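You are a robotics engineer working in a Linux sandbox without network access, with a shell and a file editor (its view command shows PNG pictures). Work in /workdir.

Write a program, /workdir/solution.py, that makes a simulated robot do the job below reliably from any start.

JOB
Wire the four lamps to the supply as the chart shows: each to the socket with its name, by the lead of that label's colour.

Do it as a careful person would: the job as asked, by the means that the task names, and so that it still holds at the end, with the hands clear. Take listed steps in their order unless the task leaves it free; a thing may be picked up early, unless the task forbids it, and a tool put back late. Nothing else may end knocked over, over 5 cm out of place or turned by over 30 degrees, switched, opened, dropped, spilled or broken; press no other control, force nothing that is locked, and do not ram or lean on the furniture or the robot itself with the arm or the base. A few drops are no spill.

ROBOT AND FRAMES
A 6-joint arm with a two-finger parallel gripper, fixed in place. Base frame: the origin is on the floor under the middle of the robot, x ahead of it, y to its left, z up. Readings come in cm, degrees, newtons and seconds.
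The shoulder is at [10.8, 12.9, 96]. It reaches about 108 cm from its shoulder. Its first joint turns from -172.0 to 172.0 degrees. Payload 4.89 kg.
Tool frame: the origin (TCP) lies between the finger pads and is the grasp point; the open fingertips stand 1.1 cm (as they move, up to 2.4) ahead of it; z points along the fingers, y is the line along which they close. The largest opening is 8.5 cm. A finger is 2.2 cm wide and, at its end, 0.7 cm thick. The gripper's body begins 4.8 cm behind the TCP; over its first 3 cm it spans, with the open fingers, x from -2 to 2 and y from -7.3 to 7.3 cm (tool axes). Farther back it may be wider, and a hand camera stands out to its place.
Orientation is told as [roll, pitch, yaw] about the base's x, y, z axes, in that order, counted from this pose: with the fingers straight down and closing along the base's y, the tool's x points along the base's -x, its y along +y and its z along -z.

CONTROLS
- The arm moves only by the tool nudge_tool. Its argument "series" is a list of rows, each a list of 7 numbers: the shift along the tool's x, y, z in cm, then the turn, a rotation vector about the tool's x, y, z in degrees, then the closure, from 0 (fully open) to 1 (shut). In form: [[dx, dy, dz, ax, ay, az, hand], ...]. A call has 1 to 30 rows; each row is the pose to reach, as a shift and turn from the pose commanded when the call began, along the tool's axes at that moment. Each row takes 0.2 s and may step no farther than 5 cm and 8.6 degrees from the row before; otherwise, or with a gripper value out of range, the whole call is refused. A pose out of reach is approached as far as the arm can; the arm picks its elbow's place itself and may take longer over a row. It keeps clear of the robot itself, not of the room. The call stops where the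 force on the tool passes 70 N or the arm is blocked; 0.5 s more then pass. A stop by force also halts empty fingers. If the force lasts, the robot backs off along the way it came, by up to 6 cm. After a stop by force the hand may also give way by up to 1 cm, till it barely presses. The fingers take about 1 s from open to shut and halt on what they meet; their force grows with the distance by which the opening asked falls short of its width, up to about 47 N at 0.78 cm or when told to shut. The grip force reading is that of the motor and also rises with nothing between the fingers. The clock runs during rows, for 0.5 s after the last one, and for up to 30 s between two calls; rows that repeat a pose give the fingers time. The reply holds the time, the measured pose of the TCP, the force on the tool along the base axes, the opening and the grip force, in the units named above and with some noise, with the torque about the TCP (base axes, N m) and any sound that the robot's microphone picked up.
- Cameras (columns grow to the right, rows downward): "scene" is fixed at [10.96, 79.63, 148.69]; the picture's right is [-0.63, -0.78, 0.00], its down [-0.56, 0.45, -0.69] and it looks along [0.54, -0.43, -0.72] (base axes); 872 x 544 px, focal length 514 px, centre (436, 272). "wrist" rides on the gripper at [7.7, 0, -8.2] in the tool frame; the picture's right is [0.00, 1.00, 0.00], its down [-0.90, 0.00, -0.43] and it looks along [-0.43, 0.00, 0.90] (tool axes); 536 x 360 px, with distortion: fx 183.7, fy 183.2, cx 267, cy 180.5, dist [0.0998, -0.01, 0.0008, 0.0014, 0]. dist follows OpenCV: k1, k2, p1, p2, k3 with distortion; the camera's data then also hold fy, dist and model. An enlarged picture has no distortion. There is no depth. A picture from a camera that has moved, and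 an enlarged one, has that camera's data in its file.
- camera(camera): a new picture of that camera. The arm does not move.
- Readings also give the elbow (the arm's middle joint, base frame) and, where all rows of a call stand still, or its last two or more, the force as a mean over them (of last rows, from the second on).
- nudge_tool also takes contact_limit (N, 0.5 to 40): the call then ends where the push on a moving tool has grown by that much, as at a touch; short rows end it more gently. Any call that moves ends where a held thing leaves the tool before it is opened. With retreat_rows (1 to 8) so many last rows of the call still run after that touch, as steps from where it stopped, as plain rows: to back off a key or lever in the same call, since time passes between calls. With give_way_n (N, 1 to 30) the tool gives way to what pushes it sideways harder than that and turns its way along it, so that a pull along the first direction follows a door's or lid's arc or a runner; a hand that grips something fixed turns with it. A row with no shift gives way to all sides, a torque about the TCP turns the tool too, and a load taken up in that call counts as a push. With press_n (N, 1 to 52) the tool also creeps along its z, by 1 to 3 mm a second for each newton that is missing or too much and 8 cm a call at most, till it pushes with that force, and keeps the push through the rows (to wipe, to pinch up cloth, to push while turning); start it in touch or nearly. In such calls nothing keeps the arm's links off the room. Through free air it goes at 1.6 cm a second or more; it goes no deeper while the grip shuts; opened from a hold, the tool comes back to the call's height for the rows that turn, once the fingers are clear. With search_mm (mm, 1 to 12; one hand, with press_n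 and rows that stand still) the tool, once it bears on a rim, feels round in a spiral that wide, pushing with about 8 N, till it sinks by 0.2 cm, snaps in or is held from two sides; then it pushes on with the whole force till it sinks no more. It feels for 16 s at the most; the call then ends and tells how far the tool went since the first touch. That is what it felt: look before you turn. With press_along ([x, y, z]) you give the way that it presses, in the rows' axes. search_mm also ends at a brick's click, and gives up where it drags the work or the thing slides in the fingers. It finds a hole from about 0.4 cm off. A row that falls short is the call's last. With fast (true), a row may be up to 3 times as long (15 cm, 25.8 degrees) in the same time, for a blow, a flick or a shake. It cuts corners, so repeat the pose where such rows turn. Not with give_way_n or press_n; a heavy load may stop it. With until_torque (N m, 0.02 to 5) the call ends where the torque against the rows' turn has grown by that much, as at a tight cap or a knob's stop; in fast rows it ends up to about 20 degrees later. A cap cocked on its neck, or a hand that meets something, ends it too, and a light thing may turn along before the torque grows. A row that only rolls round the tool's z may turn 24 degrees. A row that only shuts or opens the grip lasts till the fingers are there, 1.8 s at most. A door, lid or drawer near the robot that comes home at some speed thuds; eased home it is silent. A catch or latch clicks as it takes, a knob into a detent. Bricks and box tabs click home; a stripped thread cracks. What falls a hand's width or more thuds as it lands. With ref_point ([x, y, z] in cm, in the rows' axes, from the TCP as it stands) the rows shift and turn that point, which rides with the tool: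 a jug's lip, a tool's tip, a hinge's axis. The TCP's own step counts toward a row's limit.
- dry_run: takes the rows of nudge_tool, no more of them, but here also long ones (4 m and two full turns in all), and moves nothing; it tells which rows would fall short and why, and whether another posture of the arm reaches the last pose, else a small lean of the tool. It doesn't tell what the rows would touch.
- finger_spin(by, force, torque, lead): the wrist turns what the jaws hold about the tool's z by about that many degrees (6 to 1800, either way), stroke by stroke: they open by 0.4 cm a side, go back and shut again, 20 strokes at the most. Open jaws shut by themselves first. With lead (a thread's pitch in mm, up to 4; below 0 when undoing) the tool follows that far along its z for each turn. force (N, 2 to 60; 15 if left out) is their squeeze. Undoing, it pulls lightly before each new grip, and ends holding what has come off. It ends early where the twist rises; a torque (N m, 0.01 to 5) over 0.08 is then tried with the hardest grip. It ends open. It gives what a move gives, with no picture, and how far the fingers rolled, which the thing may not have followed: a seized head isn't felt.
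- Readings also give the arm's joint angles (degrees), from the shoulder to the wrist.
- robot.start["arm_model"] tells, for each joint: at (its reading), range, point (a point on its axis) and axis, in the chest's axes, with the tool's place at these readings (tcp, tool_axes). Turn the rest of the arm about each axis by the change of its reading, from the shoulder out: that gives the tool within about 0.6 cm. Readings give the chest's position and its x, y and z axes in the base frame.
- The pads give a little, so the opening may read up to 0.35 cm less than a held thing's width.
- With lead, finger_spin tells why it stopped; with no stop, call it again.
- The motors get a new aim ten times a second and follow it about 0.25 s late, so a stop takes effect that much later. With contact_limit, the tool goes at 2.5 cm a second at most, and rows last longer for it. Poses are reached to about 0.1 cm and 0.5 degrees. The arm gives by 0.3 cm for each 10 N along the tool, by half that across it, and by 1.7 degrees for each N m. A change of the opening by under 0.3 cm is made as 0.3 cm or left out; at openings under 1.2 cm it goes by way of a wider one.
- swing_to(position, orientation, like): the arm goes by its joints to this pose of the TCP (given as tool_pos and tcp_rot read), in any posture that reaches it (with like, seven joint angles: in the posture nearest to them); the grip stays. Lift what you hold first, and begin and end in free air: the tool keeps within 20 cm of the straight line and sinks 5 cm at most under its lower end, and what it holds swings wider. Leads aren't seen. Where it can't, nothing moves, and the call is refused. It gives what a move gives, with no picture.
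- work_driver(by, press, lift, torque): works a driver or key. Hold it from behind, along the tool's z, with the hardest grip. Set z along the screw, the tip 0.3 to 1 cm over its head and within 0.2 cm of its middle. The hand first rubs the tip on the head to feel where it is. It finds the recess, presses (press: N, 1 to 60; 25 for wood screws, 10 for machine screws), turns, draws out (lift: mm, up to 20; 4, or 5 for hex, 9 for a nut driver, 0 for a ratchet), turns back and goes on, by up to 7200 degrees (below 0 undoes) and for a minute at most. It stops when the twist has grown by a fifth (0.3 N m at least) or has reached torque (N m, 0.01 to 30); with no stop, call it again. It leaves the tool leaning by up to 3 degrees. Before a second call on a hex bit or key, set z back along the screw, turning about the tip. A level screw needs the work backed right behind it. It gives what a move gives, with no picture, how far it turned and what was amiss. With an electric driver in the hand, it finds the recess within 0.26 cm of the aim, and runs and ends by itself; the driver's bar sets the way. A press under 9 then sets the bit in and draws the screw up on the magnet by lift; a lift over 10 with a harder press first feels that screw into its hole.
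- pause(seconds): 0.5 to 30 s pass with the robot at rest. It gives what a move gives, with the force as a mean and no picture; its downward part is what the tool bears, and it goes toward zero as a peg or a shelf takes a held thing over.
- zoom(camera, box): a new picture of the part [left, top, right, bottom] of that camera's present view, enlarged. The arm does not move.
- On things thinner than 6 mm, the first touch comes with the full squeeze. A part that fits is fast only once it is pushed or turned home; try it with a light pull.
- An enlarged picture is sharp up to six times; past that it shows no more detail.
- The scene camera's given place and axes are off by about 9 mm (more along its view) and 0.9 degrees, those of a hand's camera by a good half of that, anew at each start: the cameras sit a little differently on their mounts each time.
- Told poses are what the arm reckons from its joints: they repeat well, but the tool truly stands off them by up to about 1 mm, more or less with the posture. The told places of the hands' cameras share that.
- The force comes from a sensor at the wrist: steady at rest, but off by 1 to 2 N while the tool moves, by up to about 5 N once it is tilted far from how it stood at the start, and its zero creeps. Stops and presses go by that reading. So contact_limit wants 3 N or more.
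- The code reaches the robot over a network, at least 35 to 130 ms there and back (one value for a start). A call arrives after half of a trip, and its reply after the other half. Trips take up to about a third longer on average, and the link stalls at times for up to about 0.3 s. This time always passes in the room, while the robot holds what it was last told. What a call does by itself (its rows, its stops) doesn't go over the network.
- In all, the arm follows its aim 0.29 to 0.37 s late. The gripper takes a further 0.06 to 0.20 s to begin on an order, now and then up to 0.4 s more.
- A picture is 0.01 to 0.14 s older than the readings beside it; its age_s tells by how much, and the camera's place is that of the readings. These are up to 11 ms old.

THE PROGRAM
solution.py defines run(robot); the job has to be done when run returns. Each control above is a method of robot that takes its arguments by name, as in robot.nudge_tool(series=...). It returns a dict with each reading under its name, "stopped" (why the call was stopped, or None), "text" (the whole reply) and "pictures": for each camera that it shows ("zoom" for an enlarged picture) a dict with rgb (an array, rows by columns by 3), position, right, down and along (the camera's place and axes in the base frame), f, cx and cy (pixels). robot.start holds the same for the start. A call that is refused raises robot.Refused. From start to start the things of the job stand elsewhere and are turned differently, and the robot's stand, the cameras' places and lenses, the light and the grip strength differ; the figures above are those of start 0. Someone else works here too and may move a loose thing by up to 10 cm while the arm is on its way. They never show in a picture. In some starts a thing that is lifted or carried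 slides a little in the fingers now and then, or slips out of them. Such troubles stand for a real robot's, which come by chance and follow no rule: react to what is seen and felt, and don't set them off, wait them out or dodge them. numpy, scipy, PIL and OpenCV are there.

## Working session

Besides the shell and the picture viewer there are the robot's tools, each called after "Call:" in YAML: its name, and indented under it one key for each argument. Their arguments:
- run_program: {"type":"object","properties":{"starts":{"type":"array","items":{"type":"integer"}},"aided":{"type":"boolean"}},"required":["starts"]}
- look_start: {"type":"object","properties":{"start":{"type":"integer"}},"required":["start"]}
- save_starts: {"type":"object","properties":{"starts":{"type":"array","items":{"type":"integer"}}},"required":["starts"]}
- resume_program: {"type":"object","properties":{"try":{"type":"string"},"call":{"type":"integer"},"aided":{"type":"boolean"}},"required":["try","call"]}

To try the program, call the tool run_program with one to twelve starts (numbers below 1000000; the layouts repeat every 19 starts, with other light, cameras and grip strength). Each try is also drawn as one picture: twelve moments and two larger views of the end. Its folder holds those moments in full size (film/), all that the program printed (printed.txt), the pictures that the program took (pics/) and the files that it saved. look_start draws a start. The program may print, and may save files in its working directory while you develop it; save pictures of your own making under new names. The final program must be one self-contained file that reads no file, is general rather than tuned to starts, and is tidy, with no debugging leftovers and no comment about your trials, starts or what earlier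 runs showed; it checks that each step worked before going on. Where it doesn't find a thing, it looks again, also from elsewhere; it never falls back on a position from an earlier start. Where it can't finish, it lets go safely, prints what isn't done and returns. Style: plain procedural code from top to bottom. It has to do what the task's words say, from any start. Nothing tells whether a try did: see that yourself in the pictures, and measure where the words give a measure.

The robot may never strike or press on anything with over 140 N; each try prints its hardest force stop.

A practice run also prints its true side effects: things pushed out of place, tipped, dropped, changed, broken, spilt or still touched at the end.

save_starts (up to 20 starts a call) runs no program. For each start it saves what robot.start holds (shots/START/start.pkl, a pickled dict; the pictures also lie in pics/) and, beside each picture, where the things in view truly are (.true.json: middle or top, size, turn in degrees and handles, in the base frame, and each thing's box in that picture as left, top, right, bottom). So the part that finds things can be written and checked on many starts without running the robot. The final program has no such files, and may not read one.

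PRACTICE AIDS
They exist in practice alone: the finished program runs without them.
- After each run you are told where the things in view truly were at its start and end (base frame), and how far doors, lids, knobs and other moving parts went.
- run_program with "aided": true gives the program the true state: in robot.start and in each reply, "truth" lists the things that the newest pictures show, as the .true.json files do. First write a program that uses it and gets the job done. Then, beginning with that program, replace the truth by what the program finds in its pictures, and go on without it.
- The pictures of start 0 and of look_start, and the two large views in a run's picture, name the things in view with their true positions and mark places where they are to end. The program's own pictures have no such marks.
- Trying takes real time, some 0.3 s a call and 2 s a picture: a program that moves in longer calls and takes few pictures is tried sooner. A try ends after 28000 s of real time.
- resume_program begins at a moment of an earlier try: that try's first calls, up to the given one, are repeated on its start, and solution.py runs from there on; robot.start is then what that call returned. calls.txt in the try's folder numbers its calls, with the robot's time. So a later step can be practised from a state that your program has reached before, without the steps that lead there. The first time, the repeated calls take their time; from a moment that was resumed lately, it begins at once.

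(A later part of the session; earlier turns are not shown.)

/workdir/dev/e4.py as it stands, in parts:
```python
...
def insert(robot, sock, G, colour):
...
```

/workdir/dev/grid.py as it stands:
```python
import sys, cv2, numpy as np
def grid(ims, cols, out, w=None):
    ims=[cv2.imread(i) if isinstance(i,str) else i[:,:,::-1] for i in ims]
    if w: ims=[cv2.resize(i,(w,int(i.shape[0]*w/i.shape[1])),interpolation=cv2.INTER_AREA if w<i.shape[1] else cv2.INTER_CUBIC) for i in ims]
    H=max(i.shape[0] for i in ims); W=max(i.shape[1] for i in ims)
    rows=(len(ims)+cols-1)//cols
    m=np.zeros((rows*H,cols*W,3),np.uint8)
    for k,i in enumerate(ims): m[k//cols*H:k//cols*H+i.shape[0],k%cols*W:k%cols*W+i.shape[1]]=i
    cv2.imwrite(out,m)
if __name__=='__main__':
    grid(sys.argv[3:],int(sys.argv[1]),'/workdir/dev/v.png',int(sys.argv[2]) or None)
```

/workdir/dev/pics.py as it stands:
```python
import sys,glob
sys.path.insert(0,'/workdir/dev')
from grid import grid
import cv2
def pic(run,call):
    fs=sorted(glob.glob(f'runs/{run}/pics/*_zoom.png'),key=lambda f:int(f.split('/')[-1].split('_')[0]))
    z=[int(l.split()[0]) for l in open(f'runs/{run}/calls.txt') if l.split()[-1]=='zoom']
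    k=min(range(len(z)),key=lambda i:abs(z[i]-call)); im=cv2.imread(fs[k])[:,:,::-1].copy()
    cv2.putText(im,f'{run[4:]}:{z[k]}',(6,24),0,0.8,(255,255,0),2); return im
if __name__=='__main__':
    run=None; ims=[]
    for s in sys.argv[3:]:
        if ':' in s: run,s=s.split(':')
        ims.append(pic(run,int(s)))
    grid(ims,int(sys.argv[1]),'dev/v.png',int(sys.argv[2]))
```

Call:
run_program:
  starts: [186,187,188,189,190,191,195,199,200,202,206,214]

```text
start 186: the program ran to its end; ended at 794 s after 433 calls; force stops 0; side effects: none; picture: runs/066_start186/film.png
truly, at the start (base frame, cm): blue test lead middle [55.7, 66.6, 74.4]; blue plug middle [43.3, 62.6, 74.7], turned -63.0 degrees; blue plug middle [45.8, 58.9, 74.7], turned -61.0 degrees; red test lead middle [51.6, 57.0, 74.3]; red plug middle [40.9, 50.1, 74.7], turned -45.0 degrees; red plug middle [44.1, 46.5, 74.7], turned -46.0 degrees; green test lead middle [75.9, 20.5, 74.3]; green plug middle [65.8, 11.9, 74.7], turned -25.0 degrees; green plug middle [70.2, 9.8, 74.7], turned -25.0 degrees; yellow test lead middle [99.3, 23.9, 74.3]; yellow plug middle [92.0, 13.3, 74.7], turned -24.0 degrees; yellow plug middle [96.4, 11.4, 74.7], turned -24.0 degrees
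truly, at the end (base frame, cm): blue test lead middle [70.4, 38.1, 85.9]; blue plug middle [78.5, 33.2, 78.7], turned -45.0 degrees; blue plug middle [63.3, 30.8, 79.5], turned -45.0 degrees; red test lead middle [65.3, 46.6, 83.6]; red plug middle [54.8, 39.3, 79.5], turned -45.0 degrees; red plug middle [72.8, 38.9, 78.7], turned -44.0 degrees; green test lead middle [74.8, 36.4, 83.6]; green plug middle [67.2, 44.5, 78.7], turned -46.0 degrees; green plug middle [67.5, 26.5, 79.5], turned -43.0 degrees; yellow test lead middle [66.6, 42.0, 85.3]; yellow plug middle [59.1, 35.0, 79.5], turned -44.0 degrees; yellow plug middle [61.5, 50.2, 78.7], turned -46.0 degrees

start 187: the program ran to its end; ended at 840 s after 447 calls; force stops 0; side effects: none; picture: runs/066_start187/film.png
truly, at the start (base frame, cm): blue test lead middle [38.2, 69.1, 74.3]; blue plug middle [28.1, 61.2, 74.7], turned -41.0 degrees; blue plug middle [31.7, 58.0, 74.7], turned -41.0 degrees; red test lead middle [40.5, 58.7, 74.3]; red plug middle [33.7, 47.8, 74.7], turned -21.0 degrees; red plug middle [38.2, 46.1, 74.7], turned -21.0 degrees; green test lead middle [88.9, 35.4, 76.0]; green plug middle [77.2, 30.8, 74.7], turned -53.0 degrees; green plug middle [80.1, 27.0, 74.7], turned -53.0 degrees; yellow test lead middle [87.6, 25.8, 74.3]; yellow plug middle [81.4, 14.6, 74.7], turned -18.0 degrees; yellow plug middle [85.9, 13.0, 74.7], turned -18.0 degrees
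truly, at the end (base frame, cm): blue test lead middle [66.9, 38.7, 88.9]; blue plug middle [74.9, 36.8, 78.7], turned -45.0 degrees; blue plug middle [59.8, 34.3, 79.5], turned -45.0 degrees; red test lead middle [61.6, 50.1, 83.4]; red plug middle [51.3, 42.8, 79.5], turned -45.0 degrees; red plug middle [69.3, 42.5, 78.7], turned -44.0 degrees; green test lead middle [65.5, 40.4, 88.4]; green plug middle [64.0, 30.1, 79.5], turned -46.0 degrees; green plug middle [63.6, 48.1, 78.7], turned -47.0 degrees; yellow test lead middle [62.9, 45.7, 86.0]; yellow plug middle [55.5, 38.6, 79.5], turned -44.0 degrees; yellow plug middle [58.0, 53.7, 78.7], turned -45.0 degrees
A plug slipped from the fingers and has to be picked up again.
A plug slipped from the fingers and has to be picked up again.
A plug slipped from the fingers and has to be picked up again.

start 188: the program ran to its end; ended at 866 s after 448 calls; force stops 0; side effects: none; picture: runs/066_start188/film.png
truly, at the start (base frame, cm): blue test lead middle [27.2, 82.5, 74.3]; blue plug middle [22.0, 70.8, 74.7], turned -13.0 degrees; blue plug middle [26.6, 69.7, 74.7], turned -13.0 degrees; red test lead middle [37.4, 72.4, 74.3]; red plug middle [28.4, 63.1, 74.7], turned -33.0 degrees; red plug middle [32.5, 60.5, 74.7], turned -33.0 degrees; green test lead middle [61.7, 22.3, 74.4]; green plug middle [50.0, 16.0, 74.7], turned -33.0 degrees; green plug middle [54.0, 13.4, 74.7], turned -33.0 degrees; yellow test lead middle [70.8, 15.6, 74.3]; yellow plug middle [66.6, 3.5, 74.7], turned -9.0 degrees; yellow plug middle [71.3, 2.7, 74.7], turned -9.0 degrees
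truly, at the end (base frame, cm): blue test lead middle [56.2, 38.4, 85.4]; blue plug middle [64.4, 33.3, 78.7], turned -45.0 degrees; blue plug middle [49.2, 30.8, 79.5], turned -45.0 degrees; red test lead middle [51.2, 46.6, 82.6]; red plug middle [40.7, 39.3, 79.5], turned -45.0 degrees; red plug middle [58.7, 38.9, 78.7], turned -43.0 degrees; green test lead middle [54.7, 34.5, 81.3]; green plug middle [53.4, 26.5, 79.5], turned -45.0 degrees; green plug middle [53.0, 44.5, 78.7], turned -45.0 degrees; yellow test lead middle [52.7, 41.9, 84.8]; yellow plug middle [44.9, 35.0, 79.5], turned -43.0 degrees; yellow plug middle [47.4, 50.2, 78.7], turned -45.0 degrees

start 189: the program ran to its end; ended at 852 s after 448 calls; force stops 0; side effects: none; picture: runs/066_start189/film.png
truly, at the start (base frame, cm): blue test lead middle [40.2, 84.1, 74.3]; blue plug middle [28.8, 78.1, 74.7], turned -52.0 degrees; blue plug middle [31.8, 74.4, 74.7], turned -52.0 degrees; red test lead middle [54.1, 78.4, 74.3]; red plug middle [44.6, 69.8, 74.7], turned -37.0 degrees; red plug middle [48.4, 66.9, 74.7], turned -37.0 degrees; green test lead middle [66.4, 36.2, 74.3]; green plug middle [53.9, 32.9, 74.7], turned -33.0 degrees; green plug middle [58.0, 30.3, 74.7], turned -33.0 degrees; yellow test lead middle [78.7, 27.9, 74.3]; yellow plug middle [66.9, 22.8, 74.7], turned -56.0 degrees; yellow plug middle [69.6, 18.8, 74.7], turned -56.0 degrees
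truly, at the end (base frame, cm): blue test lead middle [63.3, 52.4, 85.5]; blue plug middle [71.4, 47.4, 78.7], turned -46.0 degrees; blue plug middle [56.2, 44.9, 79.5], turned -45.0 degrees; red test lead middle [58.3, 60.8, 82.9]; red plug middle [47.8, 53.4, 79.5], turned -45.0 degrees; red plug middle [65.8, 53.0, 78.7], turned -44.0 degrees; green test lead middle [67.4, 47.4, 80.7]; green plug middle [60.1, 58.7, 78.7], turned -46.0 degrees; green plug middle [60.5, 40.7, 79.5], turned -45.0 degrees; yellow test lead middle [59.6, 56.2, 84.9]; yellow plug middle [52.0, 49.2, 79.5], turned -45.0 degrees; yellow plug middle [54.4, 64.3, 78.7], turned -45.0 degrees

start 190: the program ran to its end; ended at 925 s after 494 calls; force stops 0; side effects: none; picture: runs/066_start190/film.png
truly, at the start (base frame, cm): blue test lead middle [44.8, 64.2, 74.3]; blue plug middle [32.5, 60.3, 74.7], turned -62.0 degrees; blue plug middle [34.8, 56.1, 74.7], turned -62.0 degrees; red test lead middle [58.2, 64.2, 74.3]; red plug middle [47.3, 58.2, 74.7], turned -36.0 degrees; red plug middle [51.2, 55.4, 74.7], turned -36.0 degrees; green test lead middle [85.2, 26.1, 74.3]; green plug middle [73.8, 20.1, 74.7], turned -51.0 degrees; green plug middle [76.8, 16.3, 74.7], turned -51.0 degrees; yellow test lead middle [97.7, 15.3, 74.3]; yellow plug middle [87.8, 7.1, 74.7], turned -40.0 degrees; yellow plug middle [91.5, 4.1, 74.7], turned -40.0 degrees
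truly, at the end (base frame, cm): blue test lead middle [66.8, 34.8, 85.5]; blue plug middle [75.0, 29.7, 78.7], turned -44.0 degrees; blue plug middle [59.8, 27.2, 79.5], turned -46.0 degrees; red test lead middle [63.5, 42.2, 82.7]; red plug middle [51.3, 35.7, 79.5], turned -46.0 degrees; red plug middle [69.3, 35.3, 78.7], turned -44.0 degrees; green test lead middle [71.5, 33.5, 83.4]; green plug middle [63.7, 41.0, 78.7], turned -46.0 degrees; green plug middle [64.0, 23.0, 79.5], turned -44.0 degrees; yellow test lead middle [63.1, 38.6, 84.9]; yellow plug middle [55.5, 31.5, 79.5], turned -45.0 degrees; yellow plug middle [58.0, 46.6, 78.7], turned -46.0 degrees

start 191: the program ran to its end; ended at 862 s after 477 calls; force stops 0; side effects: none; picture: runs/066_start191/film.png
truly, at the start (base frame, cm): blue test lead middle [34.6, 74.3, 74.3]; blue plug middle [22.6, 69.8, 74.7], turned -59.0 degrees; blue plug middle [25.0, 65.7, 74.7], turned -59.0 degrees; red test lead middle [44.5, 72.0, 74.3]; red plug middle [33.4, 65.5, 74.7], turned -49.0 degrees; red plug middle [36.5, 61.9, 74.7], turned -49.0 degrees; green test lead middle [75.4, 40.3, 74.3]; green plug middle [66.8, 30.3, 74.7], turned -15.0 degrees; green plug middle [71.4, 29.1, 74.7], turned -15.0 degrees; yellow test lead middle [80.3, 20.5, 74.3]; yellow plug middle [69.0, 14.4, 74.7], turned -51.0 degrees; yellow plug middle [72.1, 10.7, 74.7], turned -51.0 degrees
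truly, at the end (base frame, cm): blue test lead middle [59.7, 49.0, 85.0]; blue plug middle [67.9, 43.8, 78.7], turned -45.0 degrees; blue plug middle [52.7, 41.4, 79.5], turned -45.0 degrees; red test lead middle [54.8, 57.2, 83.2]; red plug middle [44.2, 49.9, 79.5], turned -46.0 degrees; red plug middle [62.2, 49.5, 78.7], turned -43.0 degrees; green test lead middle [64.2, 47.2, 83.8]; green plug middle [56.6, 55.2, 78.7], turned -46.0 degrees; green plug middle [57.0, 37.1, 79.5], turned -44.0 degrees; yellow test lead middle [56.3, 52.5, 84.4]; yellow plug middle [48.5, 45.6, 79.5], turned -44.0 degrees; yellow plug middle [50.9, 60.8, 78.7], turned -46.0 degrees
A plug slipped from the fingers and has to be picked up again.
A plug slipped from the fingers and has to be picked up again.
A plug slipped from the fingers and has to be picked up again.

start 195: the program ran to its end; ended at 776 s after 428 calls; force stops 0; side effects: none; picture: runs/066_start195/film.png
truly, at the start (base frame, cm): blue test lead middle [44.8, 73.7, 74.4]; blue plug middle [32.0, 73.7, 74.7], turned -80.0 degrees; blue plug middle [32.8, 69.0, 74.7], turned -80.0 degrees; red test lead middle [49.9, 73.1, 74.3]; red plug middle [38.9, 66.7, 74.8], turned -48.0 degrees; red plug middle [42.0, 62.9, 74.7], turned -53.0 degrees; green test lead middle [83.4, 39.7, 74.5]; green plug middle [71.6, 34.3, 74.7], turned -53.0 degrees; green plug middle [74.3, 30.9, 74.8], turned -59.0 degrees; yellow test lead middle [82.6, 34.3, 74.5]; yellow plug middle [78.9, 22.3, 74.7], turned -6.0 degrees; yellow plug middle [83.7, 21.2, 74.7], turned -6.0 degrees
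truly, at the end (base frame, cm): blue test lead middle [58.3, 49.6, 84.9]; blue plug middle [71.4, 47.4, 78.7], turned -45.0 degrees; blue plug middle [56.2, 44.9, 79.5], turned -44.0 degrees; red test lead middle [56.0, 58.5, 84.8]; red plug middle [47.8, 53.3, 79.5], turned -45.0 degrees; red plug middle [65.8, 53.0, 78.7], turned -43.0 degrees; green test lead middle [61.8, 47.2, 83.6]; green plug middle [60.1, 58.7, 78.7], turned -47.0 degrees; green plug middle [60.4, 40.7, 79.5], turned -45.0 degrees; yellow test lead middle [58.2, 52.2, 84.3]; yellow plug middle [52.0, 49.1, 79.5], turned -46.0 degrees; yellow plug middle [54.5, 64.3, 78.7], turned -46.0 degrees

start 199: the program ran to its end; ended at 828 s after 450 calls; force stops 0; side effects: none; picture: runs/066_start199/film.png
truly, at the start (base frame, cm): blue test lead middle [36.1, 65.6, 74.3]; blue plug middle [26.6, 56.8, 74.7], turned -36.0 degrees; blue plug middle [30.5, 54.0, 74.7], turned -36.0 degrees; red test lead middle [42.4, 53.4, 74.3]; red plug middle [33.3, 46.4, 74.7], turned -63.0 degrees; red plug middle [35.5, 42.1, 74.7], turned -63.0 degrees; green test lead middle [84.8, 40.2, 74.3]; green plug middle [75.0, 31.3, 74.7], turned -14.0 degrees; green plug middle [79.6, 30.1, 74.7], turned -14.0 degrees; yellow test lead middle [77.5, 23.9, 74.3]; yellow plug middle [67.7, 15.6, 74.7], turned -6.0 degrees; yellow plug middle [72.5, 15.2, 74.7], turned -6.0 degrees
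truly, at the end (base frame, cm): blue test lead middle [63.3, 45.2, 85.8]; blue plug middle [71.4, 40.2, 78.7], turned -45.0 degrees; blue plug middle [56.2, 37.8, 79.5], turned -45.0 degrees; red test lead middle [57.6, 53.1, 82.1]; red plug middle [47.8, 46.3, 79.5], turned -47.0 degrees; red plug middle [65.8, 45.9, 78.7], turned -44.0 degrees; green test lead middle [67.3, 43.1, 84.8]; green plug middle [60.1, 51.6, 78.7], turned -45.0 degrees; green plug middle [60.5, 33.6, 79.5], turned -44.0 degrees; yellow test lead middle [59.5, 50.7, 85.2]; yellow plug middle [52.0, 42.1, 79.5], turned -45.0 degrees; yellow plug middle [54.5, 57.3, 78.7], turned -45.0 degrees

start 200: the program ran to its end; ended at 864 s after 470 calls; force stops 0; side effects: none; picture: runs/066_start200/film.png
truly, at the start (base frame, cm): blue test lead middle [44.1, 76.4, 74.4]; blue plug middle [30.9, 77.7, 74.7], turned -84.0 degrees; blue plug middle [32.1, 73.1, 74.7], turned -87.0 degrees; red test lead middle [44.2, 70.2, 74.5]; red plug middle [38.0, 58.8, 74.7], turned -19.0 degrees; red plug middle [42.7, 57.5, 74.7], turned -18.0 degrees; green test lead middle [86.4, 31.4, 74.4]; green plug middle [73.4, 30.4, 74.7], turned -80.0 degrees; green plug middle [75.0, 26.0, 74.7], turned -73.0 degrees; yellow test lead middle [93.7, 25.8, 74.4]; yellow plug middle [83.6, 18.1, 74.7], turned -45.0 degrees; yellow plug middle [87.0, 14.8, 74.7], turned -42.0 degrees
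truly, at the end (base frame, cm): blue test lead middle [61.4, 42.9, 87.3]; blue plug middle [71.4, 40.3, 78.7], turned -45.0 degrees; blue plug middle [56.3, 37.8, 79.5], turned 135.0 degrees; red test lead middle [58.2, 48.9, 87.6]; red plug middle [47.8, 46.3, 79.5], turned -45.0 degrees; red plug middle [65.8, 46.0, 78.7], turned -43.0 degrees; green test lead middle [66.6, 44.4, 84.7]; green plug middle [60.1, 51.6, 78.7], turned -46.0 degrees; green plug middle [60.4, 33.6, 79.5], turned -44.0 degrees; yellow test lead middle [58.6, 45.3, 84.9]; yellow plug middle [52.0, 42.1, 79.5], turned -46.0 degrees; yellow plug middle [54.5, 57.2, 78.7], turned -47.0 degrees

start 202: the program ran to its end; ended at 810 s after 438 calls; force stops 0; side effects: none; picture: runs/066_start202/film.png
truly, at the start (base frame, cm): blue test lead middle [35.2, 82.1, 74.3]; blue plug middle [24.2, 75.5, 74.7], turned -48.0 degrees; blue plug middle [27.4, 71.9, 74.7], turned -48.0 degrees; red test lead middle [42.5, 59.1, 74.4]; red plug middle [38.5, 50.0, 74.7], turned -47.0 degrees; red plug middle [41.8, 46.5, 74.7], turned -47.0 degrees; green test lead middle [74.3, 36.3, 74.3]; green plug middle [63.6, 28.7, 74.7], turned -36.0 degrees; green plug middle [67.4, 25.9, 74.7], turned -36.0 degrees; yellow test lead middle [84.3, 24.7, 74.3]; yellow plug middle [72.2, 20.2, 74.7], turned -59.0 degrees; yellow plug middle [74.7, 16.1, 74.7], turned -59.0 degrees
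truly, at the end (base frame, cm): blue test lead middle [60.4, 45.1, 82.5]; blue plug middle [71.4, 47.4, 78.7], turned -45.0 degrees; blue plug middle [56.2, 44.9, 79.5], turned -43.0 degrees; red test lead middle [53.7, 59.3, 82.2]; red plug middle [47.8, 53.4, 79.5], turned -45.0 degrees; red plug middle [65.7, 53.1, 78.7], turned -44.0 degrees; green test lead middle [67.1, 51.4, 83.2]; green plug middle [60.1, 58.7, 78.7], turned -47.0 degrees; green plug middle [60.5, 40.7, 79.5], turned -44.0 degrees; yellow test lead middle [59.2, 57.1, 84.8]; yellow plug middle [52.0, 49.2, 79.5], turned -45.0 degrees; yellow plug middle [54.4, 64.3, 78.7], turned -45.0 degrees

start 206: the program ran to its end; ended at 745 s after 411 calls; force stops 0; side effects: none; picture: runs/066_start206/film.png
truly, at the start (base frame, cm): blue test lead middle [38.2, 69.1, 74.3]; blue plug middle [28.1, 61.2, 74.7], turned -41.0 degrees; blue plug middle [31.7, 58.0, 74.7], turned -41.0 degrees; red test lead middle [40.5, 58.7, 74.3]; red plug middle [33.7, 47.8, 74.7], turned -21.0 degrees; red plug middle [38.2, 46.1, 74.7], turned -21.0 degrees; green test lead middle [88.9, 35.4, 76.0]; green plug middle [77.2, 30.8, 74.7], turned -53.0 degrees; green plug middle [80.1, 27.0, 74.7], turned -53.0 degrees; yellow test lead middle [87.6, 25.8, 74.3]; yellow plug middle [81.4, 14.6, 74.7], turned -18.0 degrees; yellow plug middle [85.9, 13.0, 74.7], turned -18.0 degrees
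truly, at the end (base frame, cm): blue test lead middle [67.6, 40.6, 87.4]; blue plug middle [74.9, 36.8, 78.7], turned -45.0 degrees; blue plug middle [59.8, 34.3, 79.5], turned -45.0 degrees; red test lead middle [61.5, 50.2, 83.2]; red plug middle [51.3, 42.8, 79.5], turned -46.0 degrees; red plug middle [69.3, 42.5, 78.7], turned -45.0 degrees; green test lead middle [71.3, 40.8, 84.2]; green plug middle [63.6, 48.1, 78.7], turned -46.0 degrees; green plug middle [64.0, 30.1, 79.5], turned -44.0 degrees; yellow test lead middle [62.5, 45.7, 86.5]; yellow plug middle [55.5, 38.6, 79.5], turned -44.0 degrees; yellow plug middle [58.0, 53.7, 78.7], turned -46.0 degrees

start 214: the program ran to its end; ended at 972 s after 507 calls; force stops 0; side effects: none; picture: runs/066_start214/film.png
truly, at the start (base frame, cm): blue test lead middle [44.8, 73.7, 74.4]; blue plug middle [32.0, 73.7, 74.7], turned -80.0 degrees; blue plug middle [32.8, 69.0, 74.7], turned -80.0 degrees; red test lead middle [49.9, 73.1, 74.3]; red plug middle [38.9, 66.7, 74.8], turned -48.0 degrees; red plug middle [42.0, 62.9, 74.7], turned -53.0 degrees; green test lead middle [83.4, 39.7, 74.5]; green plug middle [71.6, 34.3, 74.7], turned -53.0 degrees; green plug middle [74.3, 30.9, 74.8], turned -59.0 degrees; yellow test lead middle [82.6, 34.3, 74.5]; yellow plug middle [78.9, 22.3, 74.7], turned -6.0 degrees; yellow plug middle [83.7, 21.2, 74.7], turned -6.0 degrees
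truly, at the end (base frame, cm): blue test lead middle [58.1, 49.2, 85.1]; blue plug middle [71.4, 47.3, 78.7], turned -45.0 degrees; blue plug middle [56.2, 44.9, 79.5], turned -44.0 degrees; red test lead middle [55.2, 57.8, 85.5]; red plug middle [47.8, 53.3, 79.5], turned -45.0 degrees; red plug middle [65.7, 53.0, 78.7], turned -43.0 degrees; green test lead middle [62.8, 47.5, 83.8]; green plug middle [60.1, 58.7, 78.7], turned -47.0 degrees; green plug middle [60.4, 40.7, 79.5], turned -44.0 degrees; yellow test lead middle [58.4, 52.6, 84.0]; yellow plug middle [54.4, 64.3, 78.7], turned -47.0 degrees; yellow plug middle [52.0, 49.2, 79.5], turned -45.0 degrees
```

```bash
cd /workdir; cmp solution.py dev/final_060.py && cmp solution.py runs/066_start214/solution.py && echo "final file in place"; for d in runs/066_*; do echo "$d: $(grep -c slipped $d/printed.txt) slips, $(grep -c 'Not done\|refused' $d/printed.txt) other"; done; python3 - <<'E'
import sys,glob,cv2
sys.path.insert(0,'/workdir/dev')
from grid import grid
ims=[]
for d in sorted(glob.glob('/workdir/runs/066_*')):
    im=cv2.imread(sorted(glob.glob(d+'/film/*.png'))[-1])[:,:,::-1].copy(); cv2.putText(im,d[-3:],(6,24),0,0.8,(255,255,0),2); ims.append(im)
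grid(ims,3,'/workdir/dev/v.png',640)
E
python3 - <<'E'
import glob,json,numpy as np
for run,o in (('066_start187',[(51.3+64.0)/2,(42.8+30.1)/2,74]),('066_start191',[(44.2+57)/2,(49.9+37.1)/2,74])):
    fs=sorted(glob.glob(f'/workdir/runs/{run}/pics/*_zoom.json'),key=lambda f:int(f.split('/')[-1].split('_')[0]))
    z=[int(l.split()[0]) for l in open(f'/workdir/runs/{run}/calls.txt') if l.split()[-1]=='zoom']
    a=np.radians(-45);R=np.array([[np.cos(a),-np.sin(a),0],[np.sin(a),np.cos(a),0],[0,0,1]])
    print(run,'; '.join(f"{c} {((np.array(json.load(open(f))['position'])-o)@R).round(0).astype(int).tolist()}".replace(', ',',') for c,f in zip(z,fs)))
E
```

```text
final file in place
runs/066_start186: 0 slips, 0 other
runs/066_start187: 3 slips, 0 other
runs/066_start188: 0 slips, 0 other
runs/066_start189: 0 slips, 0 other
runs/066_start190: 0 slips, 0 other
runs/066_start191: 3 slips, 0 other
runs/066_start195: 0 slips, 0 other
runs/066_start199: 0 slips, 0 other
runs/066_start200: 0 slips, 0 other
runs/066_start202: 0 slips, 0 other
runs/066_start206: 0 slips, 0 other
runs/066_start214: 0 slips, 0 other
066_start187 1 [56,-42,69]; 3 [0,4,39]; 5 [0,5,34]; 7 [12,2,28]; 9 [0,-12,25]; 11 [-11,2,28]; 13 [0,8,28]; 15 [0,-2,45]; 16 [0,-2,45]; 18 [-6,0,28]; 20 [-18,-25,28]; 22 [-37,-6,28]; 24 [-23,-2,17]; 26 [-23,-2,13]; 29 [-23,-2,16]; 31 [4,0,13]; 35 [5,0,10]; 49 [4,0,10]; 56 [0,-2,45]; 57 [0,-2,45]; 59 [1,11,38]; 61 [11,-7,38]; 63 [31,-1,28]; 71 [32,0,28]; 73 [10,-12,38]; 75 [1,9,38]; 77 [5,9,38]; 79 [15,-7,38]; 81 [35,-2,28]; 83 [22,4,16]; 85 [22,4,12]; 93 [38,-14,28]; 95 [13,-24,28]; 97 [11,3,38]; 99 [23,-4,16]; 101 [23,-4,13]; 104 [23,-4,16]; 106 [-4,0,13]; 110 [-6,0,10]; 125 [-4,0,9]; 132 [0,-2,45]; 133 [0,-2,45]; 135 [-7,1,38]; 137 [-18,-24,28]; 139 [-38,-5,28]; 141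 [-20,-3,17]; 143 [-20,-3,13]; 146 [-20,-3,16]; 148 [-9,-13,13]; 152 [-11,-13,9]; 165 [-9,-13,8]; 172 [0,-2,45]; 173 [0,-2,45]; 175 [0,9,38]; 177 [11,-6,38]; 179 [31,0,28]; 187 [33,-3,28]; 189 [12,-11,34]; 191 [2,8,38]; 193 [19,6,17]; 195 [19,6,14]; 198 [19,6,17]; 200 [21,0,13]; 204 [21,-1,10]; 212 [21,0,10]; 216 [21,-1,10]; 230 [21,0,9]; 237 [0,-2,45]; 238 [0,-2,45]; 240 [16,6,38]; 242 [22,-14,28]; 244 [44,-9,28]; 246 [29,5,17]; 248 [29,5,13]; 251 [29,5,16]; 253 [-3,-12,14]; 257 [-5,-13,10]; 272 [-3,-13,9]; 279 [0,-2,45]; 280 [0,-2,45]; 282 [15,7,38]; 284 [21,-13,28]; 286 [43,-8,28]; 288 [28,3,17]; 290 [28,3,14]; 294 [28,4,16]; 297 [-18,0,12]; 302 [-14,-1,8]; 311 [-12,-1,9]; 317 [-17,-1,38]; 319 [-5,-25,28]; 321 [14,-5,38]; 323 [-1,-14,16]; 325 [-1,-14,13]; 328 [-1,-14,15]; 330 [-18,1,13]; 335 [-14,1,11]; 349 [-12,1,10]; 356 [0,-2,45]; 357 [0,-2,45]; 359 [-20,6,38]; 361 [-27,-20,28]; 363 [-50,-5,28]; 365 [-34,1,17]; 367 [-34,1,14]; 370 [-34,1,16]; 372 [3,-13,13]; 376 [4,-13,10]; 390 [3,-13,9]; 397 [0,-2,45]; 398 [0,-2,45]; 400 [-16,6,38]; 402 [-24,-20,28]; 404 [-46,-4,28]; 406 [-26,-2,17]; 408 [-26,-2,14]; 411 [-26,-2,16]; 414 [18,0,12]; 419 [13,0,9]; 433 [12,0,8]; 440 [0,-16,33]; 441 [0,-16,33]; 442 [0,-16,33]; 443 [0,-16,33]; 444 [0,-16,33]; 445 [0,-16,33]; 446 [0,-16,33]; 447 [0,-16,33]
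066_start191 1 [-60,-37,69]; 3 [1,7,40]; 5 [0,4,33]; 7 [12,2,28]; 9 [0,-12,25]; 11 [-11,2,28]; 13 [0,8,28]; 15 [0,-2,45]; 16 [0,-2,45]; 18 [-8,9,28]; 20 [-17,-14,28]; 22 [-38,-1,28]; 24 [-23,-2,16]; 26 [-23,-2,12]; 34 [-9,4,28]; 36 [-16,-22,28]; 38 [-39,-7,28]; 40 [-22,0,17]; 42 [-22,0,13]; 45 [-22,0,16]; 47 [4,0,13]; 52 [6,0,11]; 67 [4,0,10]; 74 [0,-2,45]; 75 [0,-2,45]; 77 [6,8,38]; 79 [15,-15,33]; 81 [37,1,28]; 83 [24,-3,16]; 85 [24,-3,12]; 93 [42,-10,28]; 95 [18,-23,28]; 97 [13,3,38]; 99 [23,-3,17]; 101 [23,-3,13]; 104 [23,-3,16]; 106 [-4,0,13]; 111 [-5,0,11]; 125 [-4,0,10]; 132 [0,-2,45]; 133 [0,-2,45]; 135 [-5,7,38]; 137 [-16,-13,38]; 139 [-37,0,28]; 141 [-21,5,18]; 143 [-21,5,14]; 146 [-20,5,17]; 148 [-9,-12,14]; 153 [-10,-12,12]; 166 [-9,-12,11]; 173 [0,-2,45]; 174 [0,-2,45]; 176 [11,6,38]; 178 [18,-18,28]; 180 [42,-4,28]; 182 [22,0,17]; 184 [22,0,14]; 187 [22,0,16]; 189 [9,-13,13]; 194 [11,-13,10]; 207 [9,-13,9]; 214 [0,-2,45]; 215 [0,-2,45]; 217 [22,5,33]; 219 [24,-23,28]; 221 [49,-13,28]; 223 [34,-3,17]; 225 [34,-3,13]; 228 [34,-3,16]; 230 [-3,-12,14]; 235 [-4,-12,12]; 249 [-3,-12,10]; 256 [0,-2,45]; 257 [0,-2,45]; 259 [22,4,33]; 261 [24,-23,28]; 263 [49,-13,28]; 265 [30,-7,17]; 267 [29,-7,14]; 270 [30,-7,16]; 275 [0,-2,45]; 276 [0,-2,45]; 278 [16,6,38]; 280 [20,-21,28]; 282 [44,-9,28]; 284 [25,-3,17]; 286 [25,-3,14]; 289 [25,-3,16]; 292 [-18,0,12]; 298 [-13,-1,9]; 307 [-12,-1,8]; 313 [36,-11,28]; 315 [13,-25,28]; 317 [6,1,38]; 319 [-20,-2,45]; 320 [-20,-2,45]; 322 [-9,-5,38]; 324 [22,-10,38]; 326 [6,-14,18]; 328 [6,-14,14]; 331 [6,-14,17]; 336 [-20,-2,45]; 337 [-20,-2,45]; 339 [-10,-5,38]; 341 [22,-9,38]; 343 [6,-14,18]; 345 [7,-14,14]; 348 [7,-14,17]; 351 [-18,1,13]; 356 [-14,1,11]; 373 [-12,1,10]; 380 [0,-2,45]; 381 [0,-2,45]; 383 [-20,6,38]; 385 [-25,-18,28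]; 387 [-48,-9,28]; 389 [-33,1,17]; 391 [-33,1,14]; 394 [-33,1,16]; 396 [3,-13,13]; 401 [5,-13,9]; 418 [3,-13,8]; 425 [0,-2,45]; 426 [0,-2,45]; 428 [-15,7,38]; 430 [-22,-17,28]; 432 [-45,-4,28]; 434 [-25,1,17]; 436 [-24,1,13]; 439 [-24,1,16]; 442 [18,0,14]; 447 [14,0,10]; 463 [12,0,9]; 470 [0,-16,33]; 471 [0,-16,33]; 472 [0,-16,33]; 473 [0,-16,33]; 474 [0,-16,33]; 475 [0,-16,33]; 476 [0,-16,33]; 477 [0,-16,33]
```

View /workdir/dev/v.png

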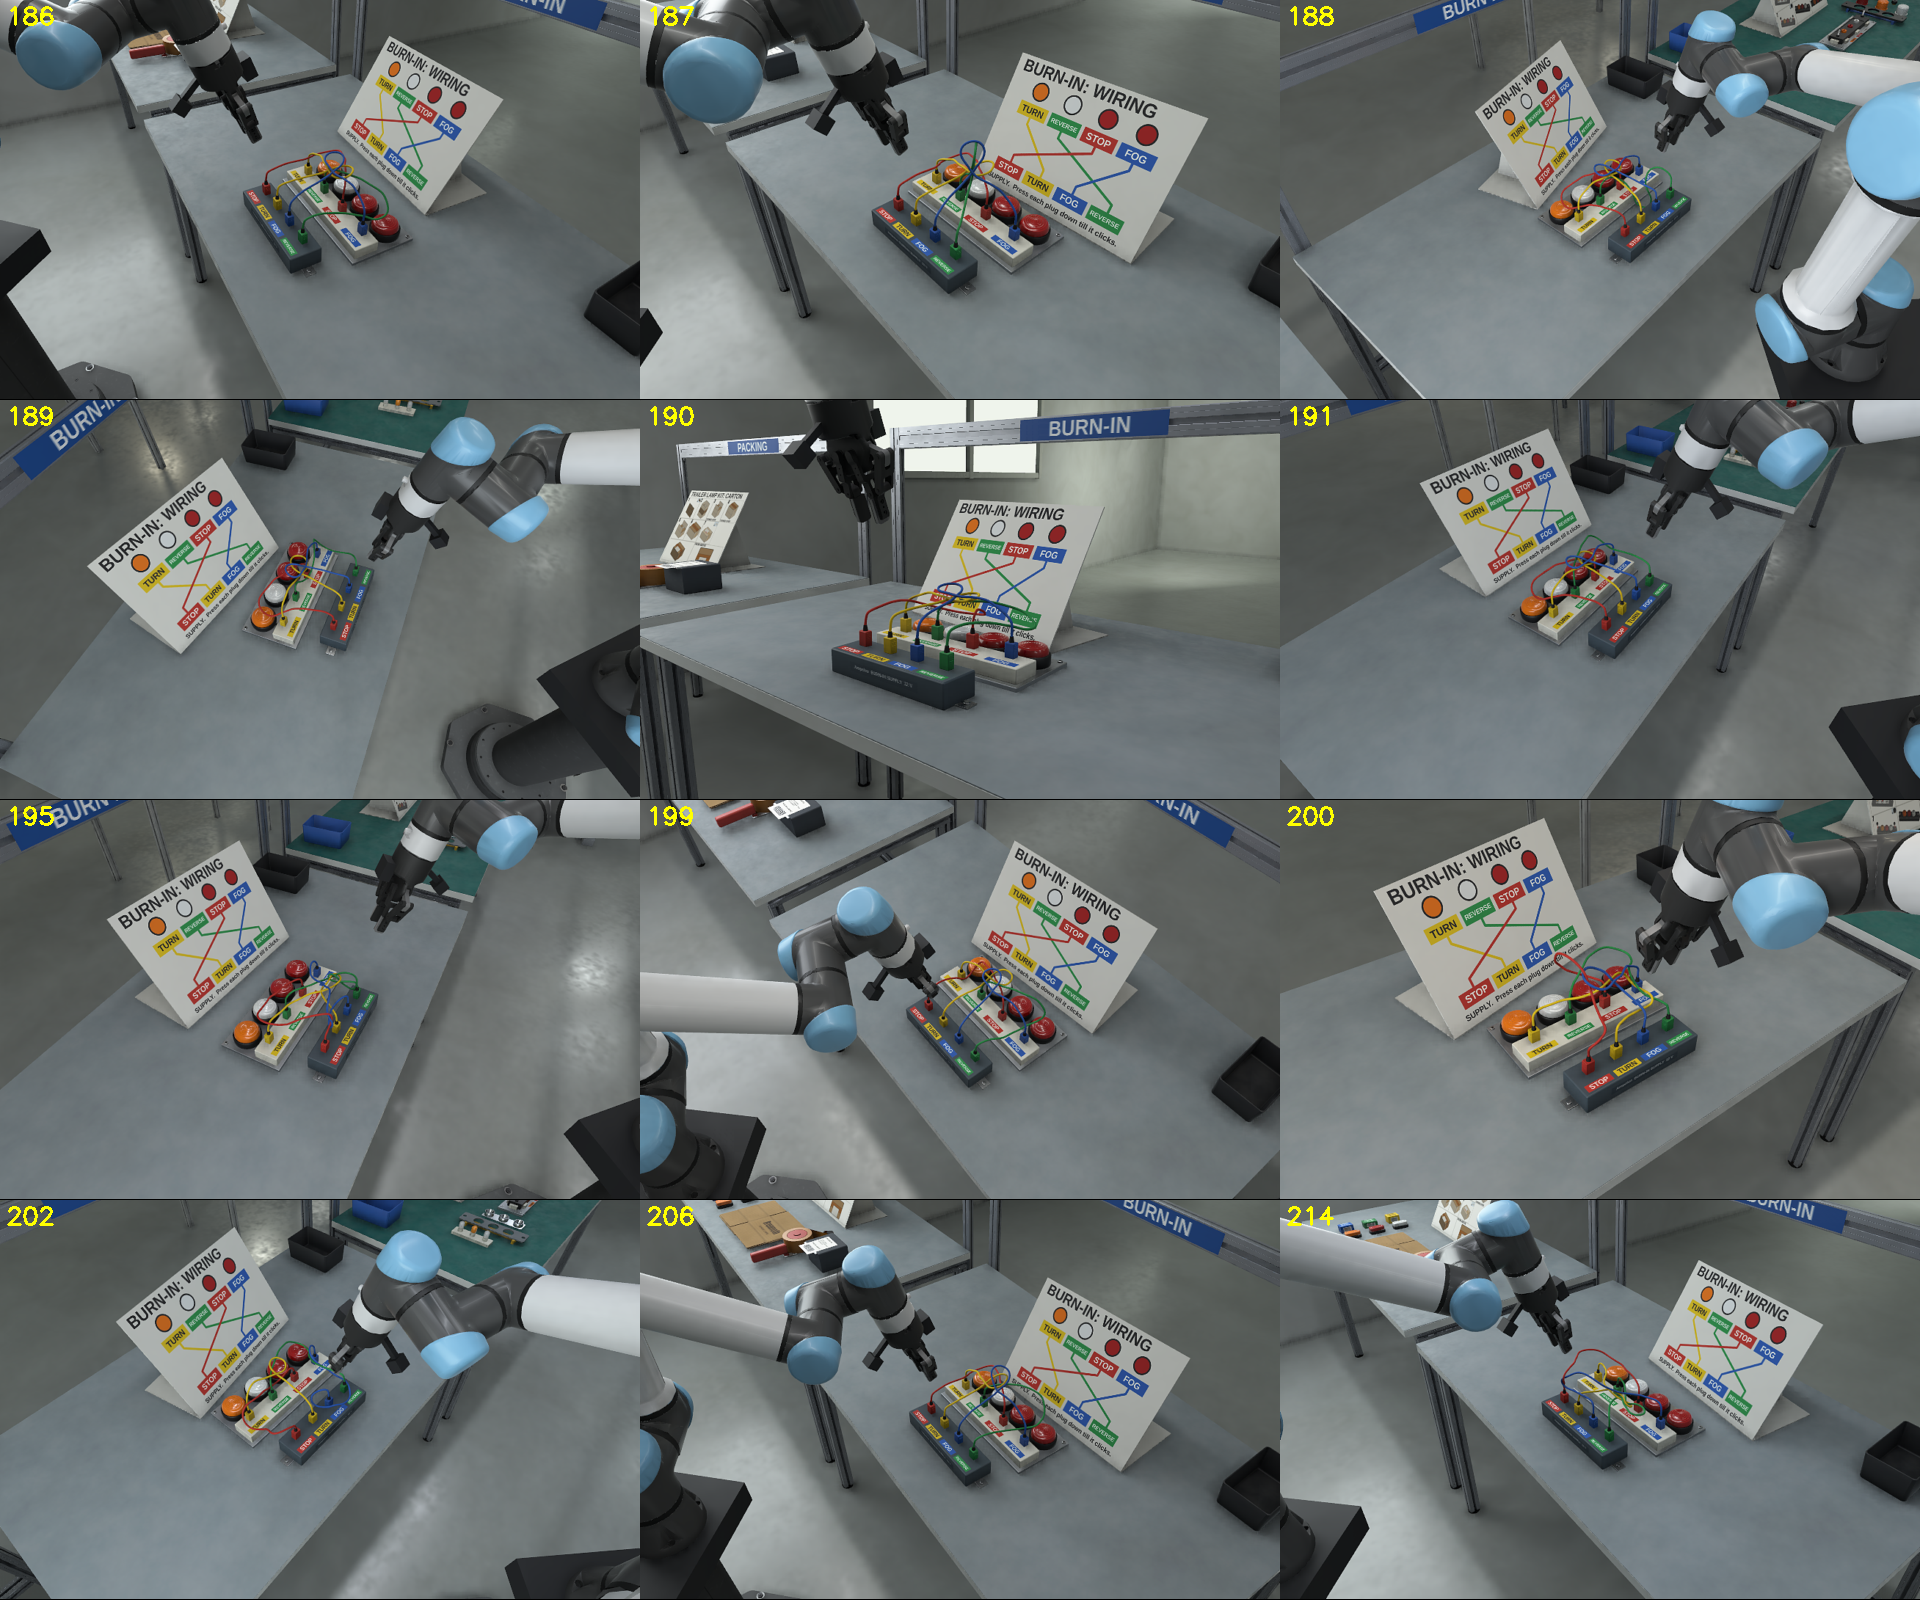

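```bash
cd /workdir; python3 dev/pics.py 4 460 066_start187:63 71 179 187 294 311 317 328 066_start191:270 276 307 319 331 336 348 373; for r in 187 191; do echo $r; awk '{d=$2-p; p=$2; if ($4!="zoom" && d<0.85) printf "%s:%.1f ", $1, d}' runs/066_start$r/calls.txt; echo; done; sed -n '64,70p;180,186p' runs/066_start187/calls.txt | tr '\n' ';'; echo;  sed -n '270,275p;331,336p' runs/066_start191/calls.txt | tr '\n' ';'
```

```text
187

191

64 102.5 s nudge_tool;65 104.7 s nudge_tool;66 106.1 s nudge_tool;67 107.1 s nudge_tool;68 108.5 s nudge_tool;69 111.8 s nudge_tool;70 114.9 s nudge_tool;180 302.7 s nudge_tool;181 304.8 s nudge_tool;182 306.3 s nudge_tool;183 309.3 s nudge_tool;184 310.4 s nudge_tool;185 313.8 s nudge_tool;186 316.7 s nudge_tool;
270 448.1 s zoom;271 450.7 s nudge_tool;272 452.1 s nudge_tool;273 455.4 s nudge_tool;274 459.1 s nudge_tool;275 459.1 s zoom;331 581.0 s zoom;332 582.4 s nudge_tool;333 583.8 s nudge_tool;334 587.1 s nudge_tool;335 589.9 s nudge_tool;336 590.0 s zoom;
```

View /workdir/dev/v.png

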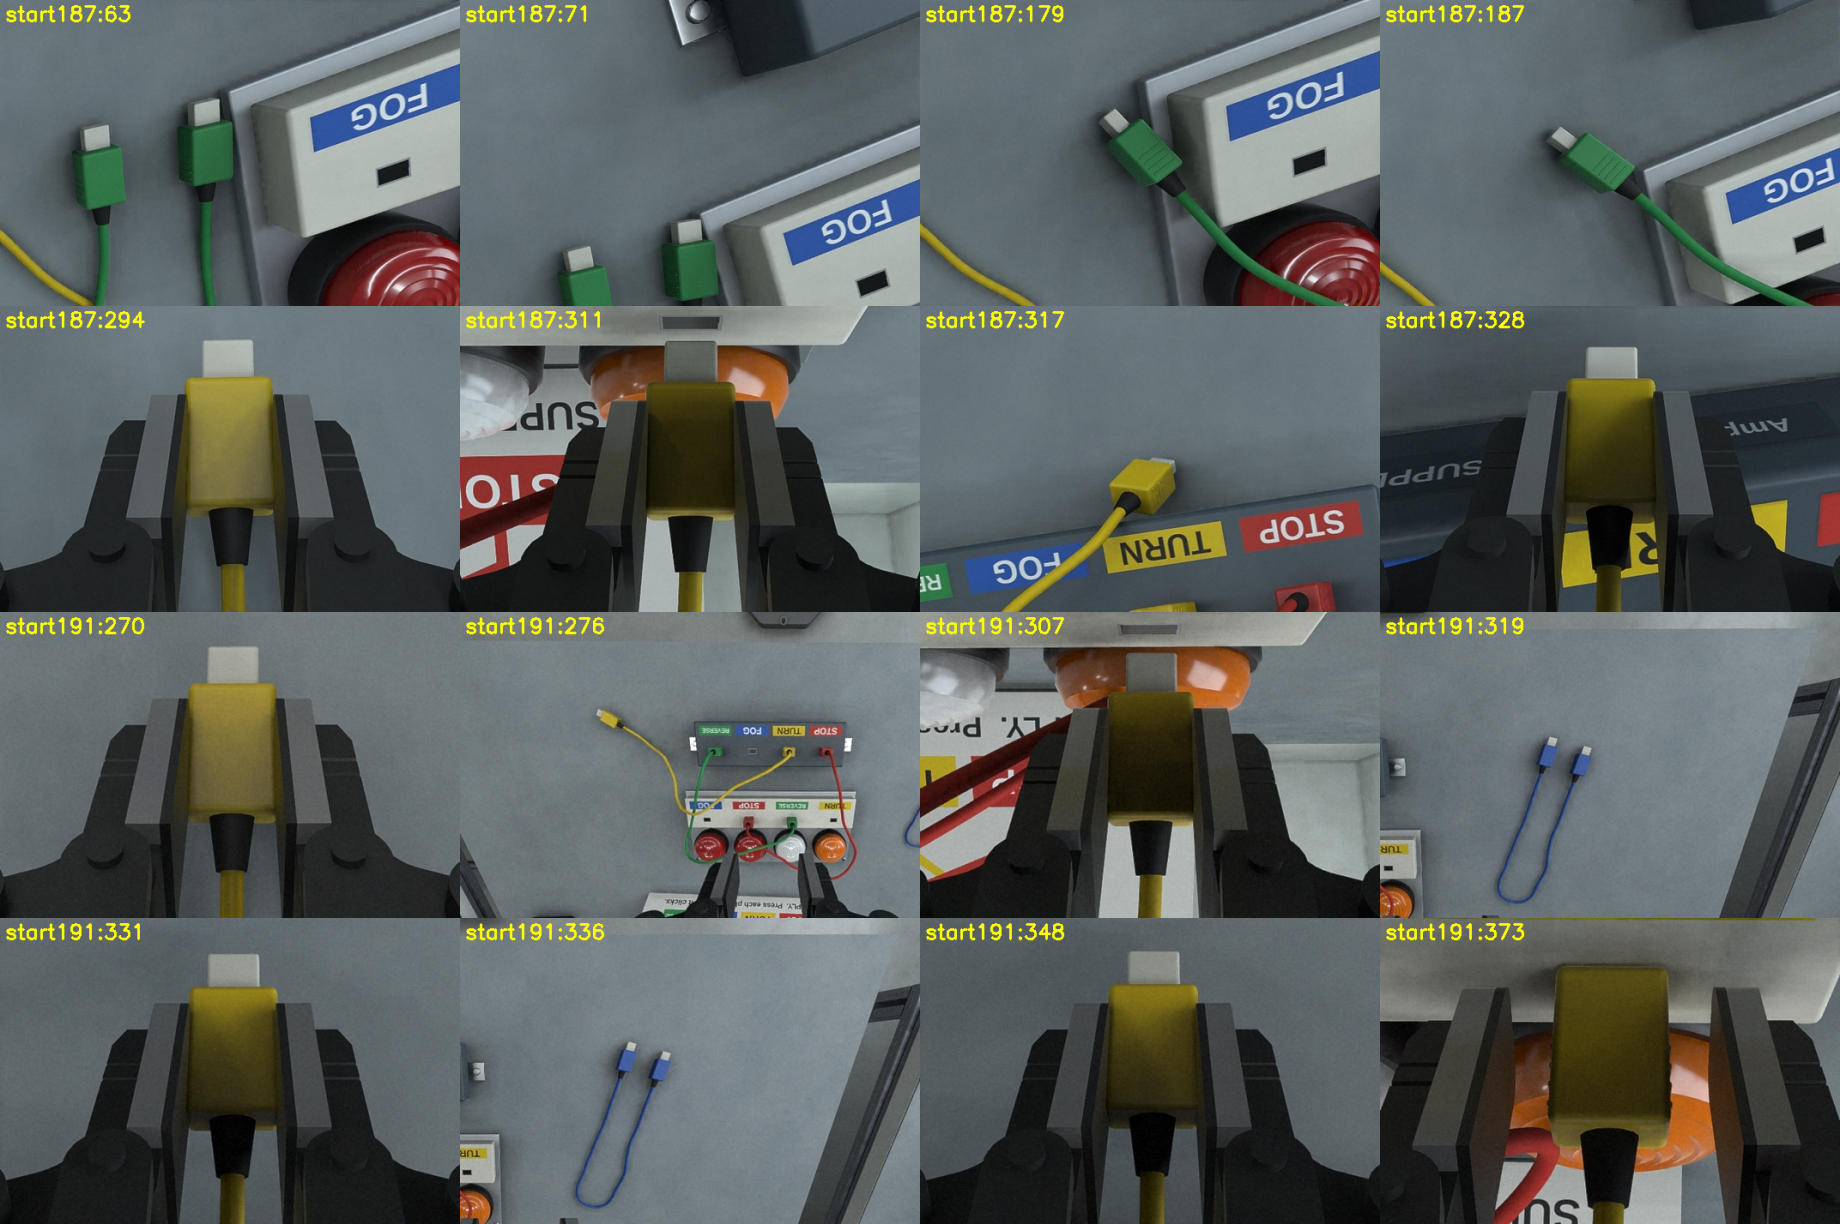

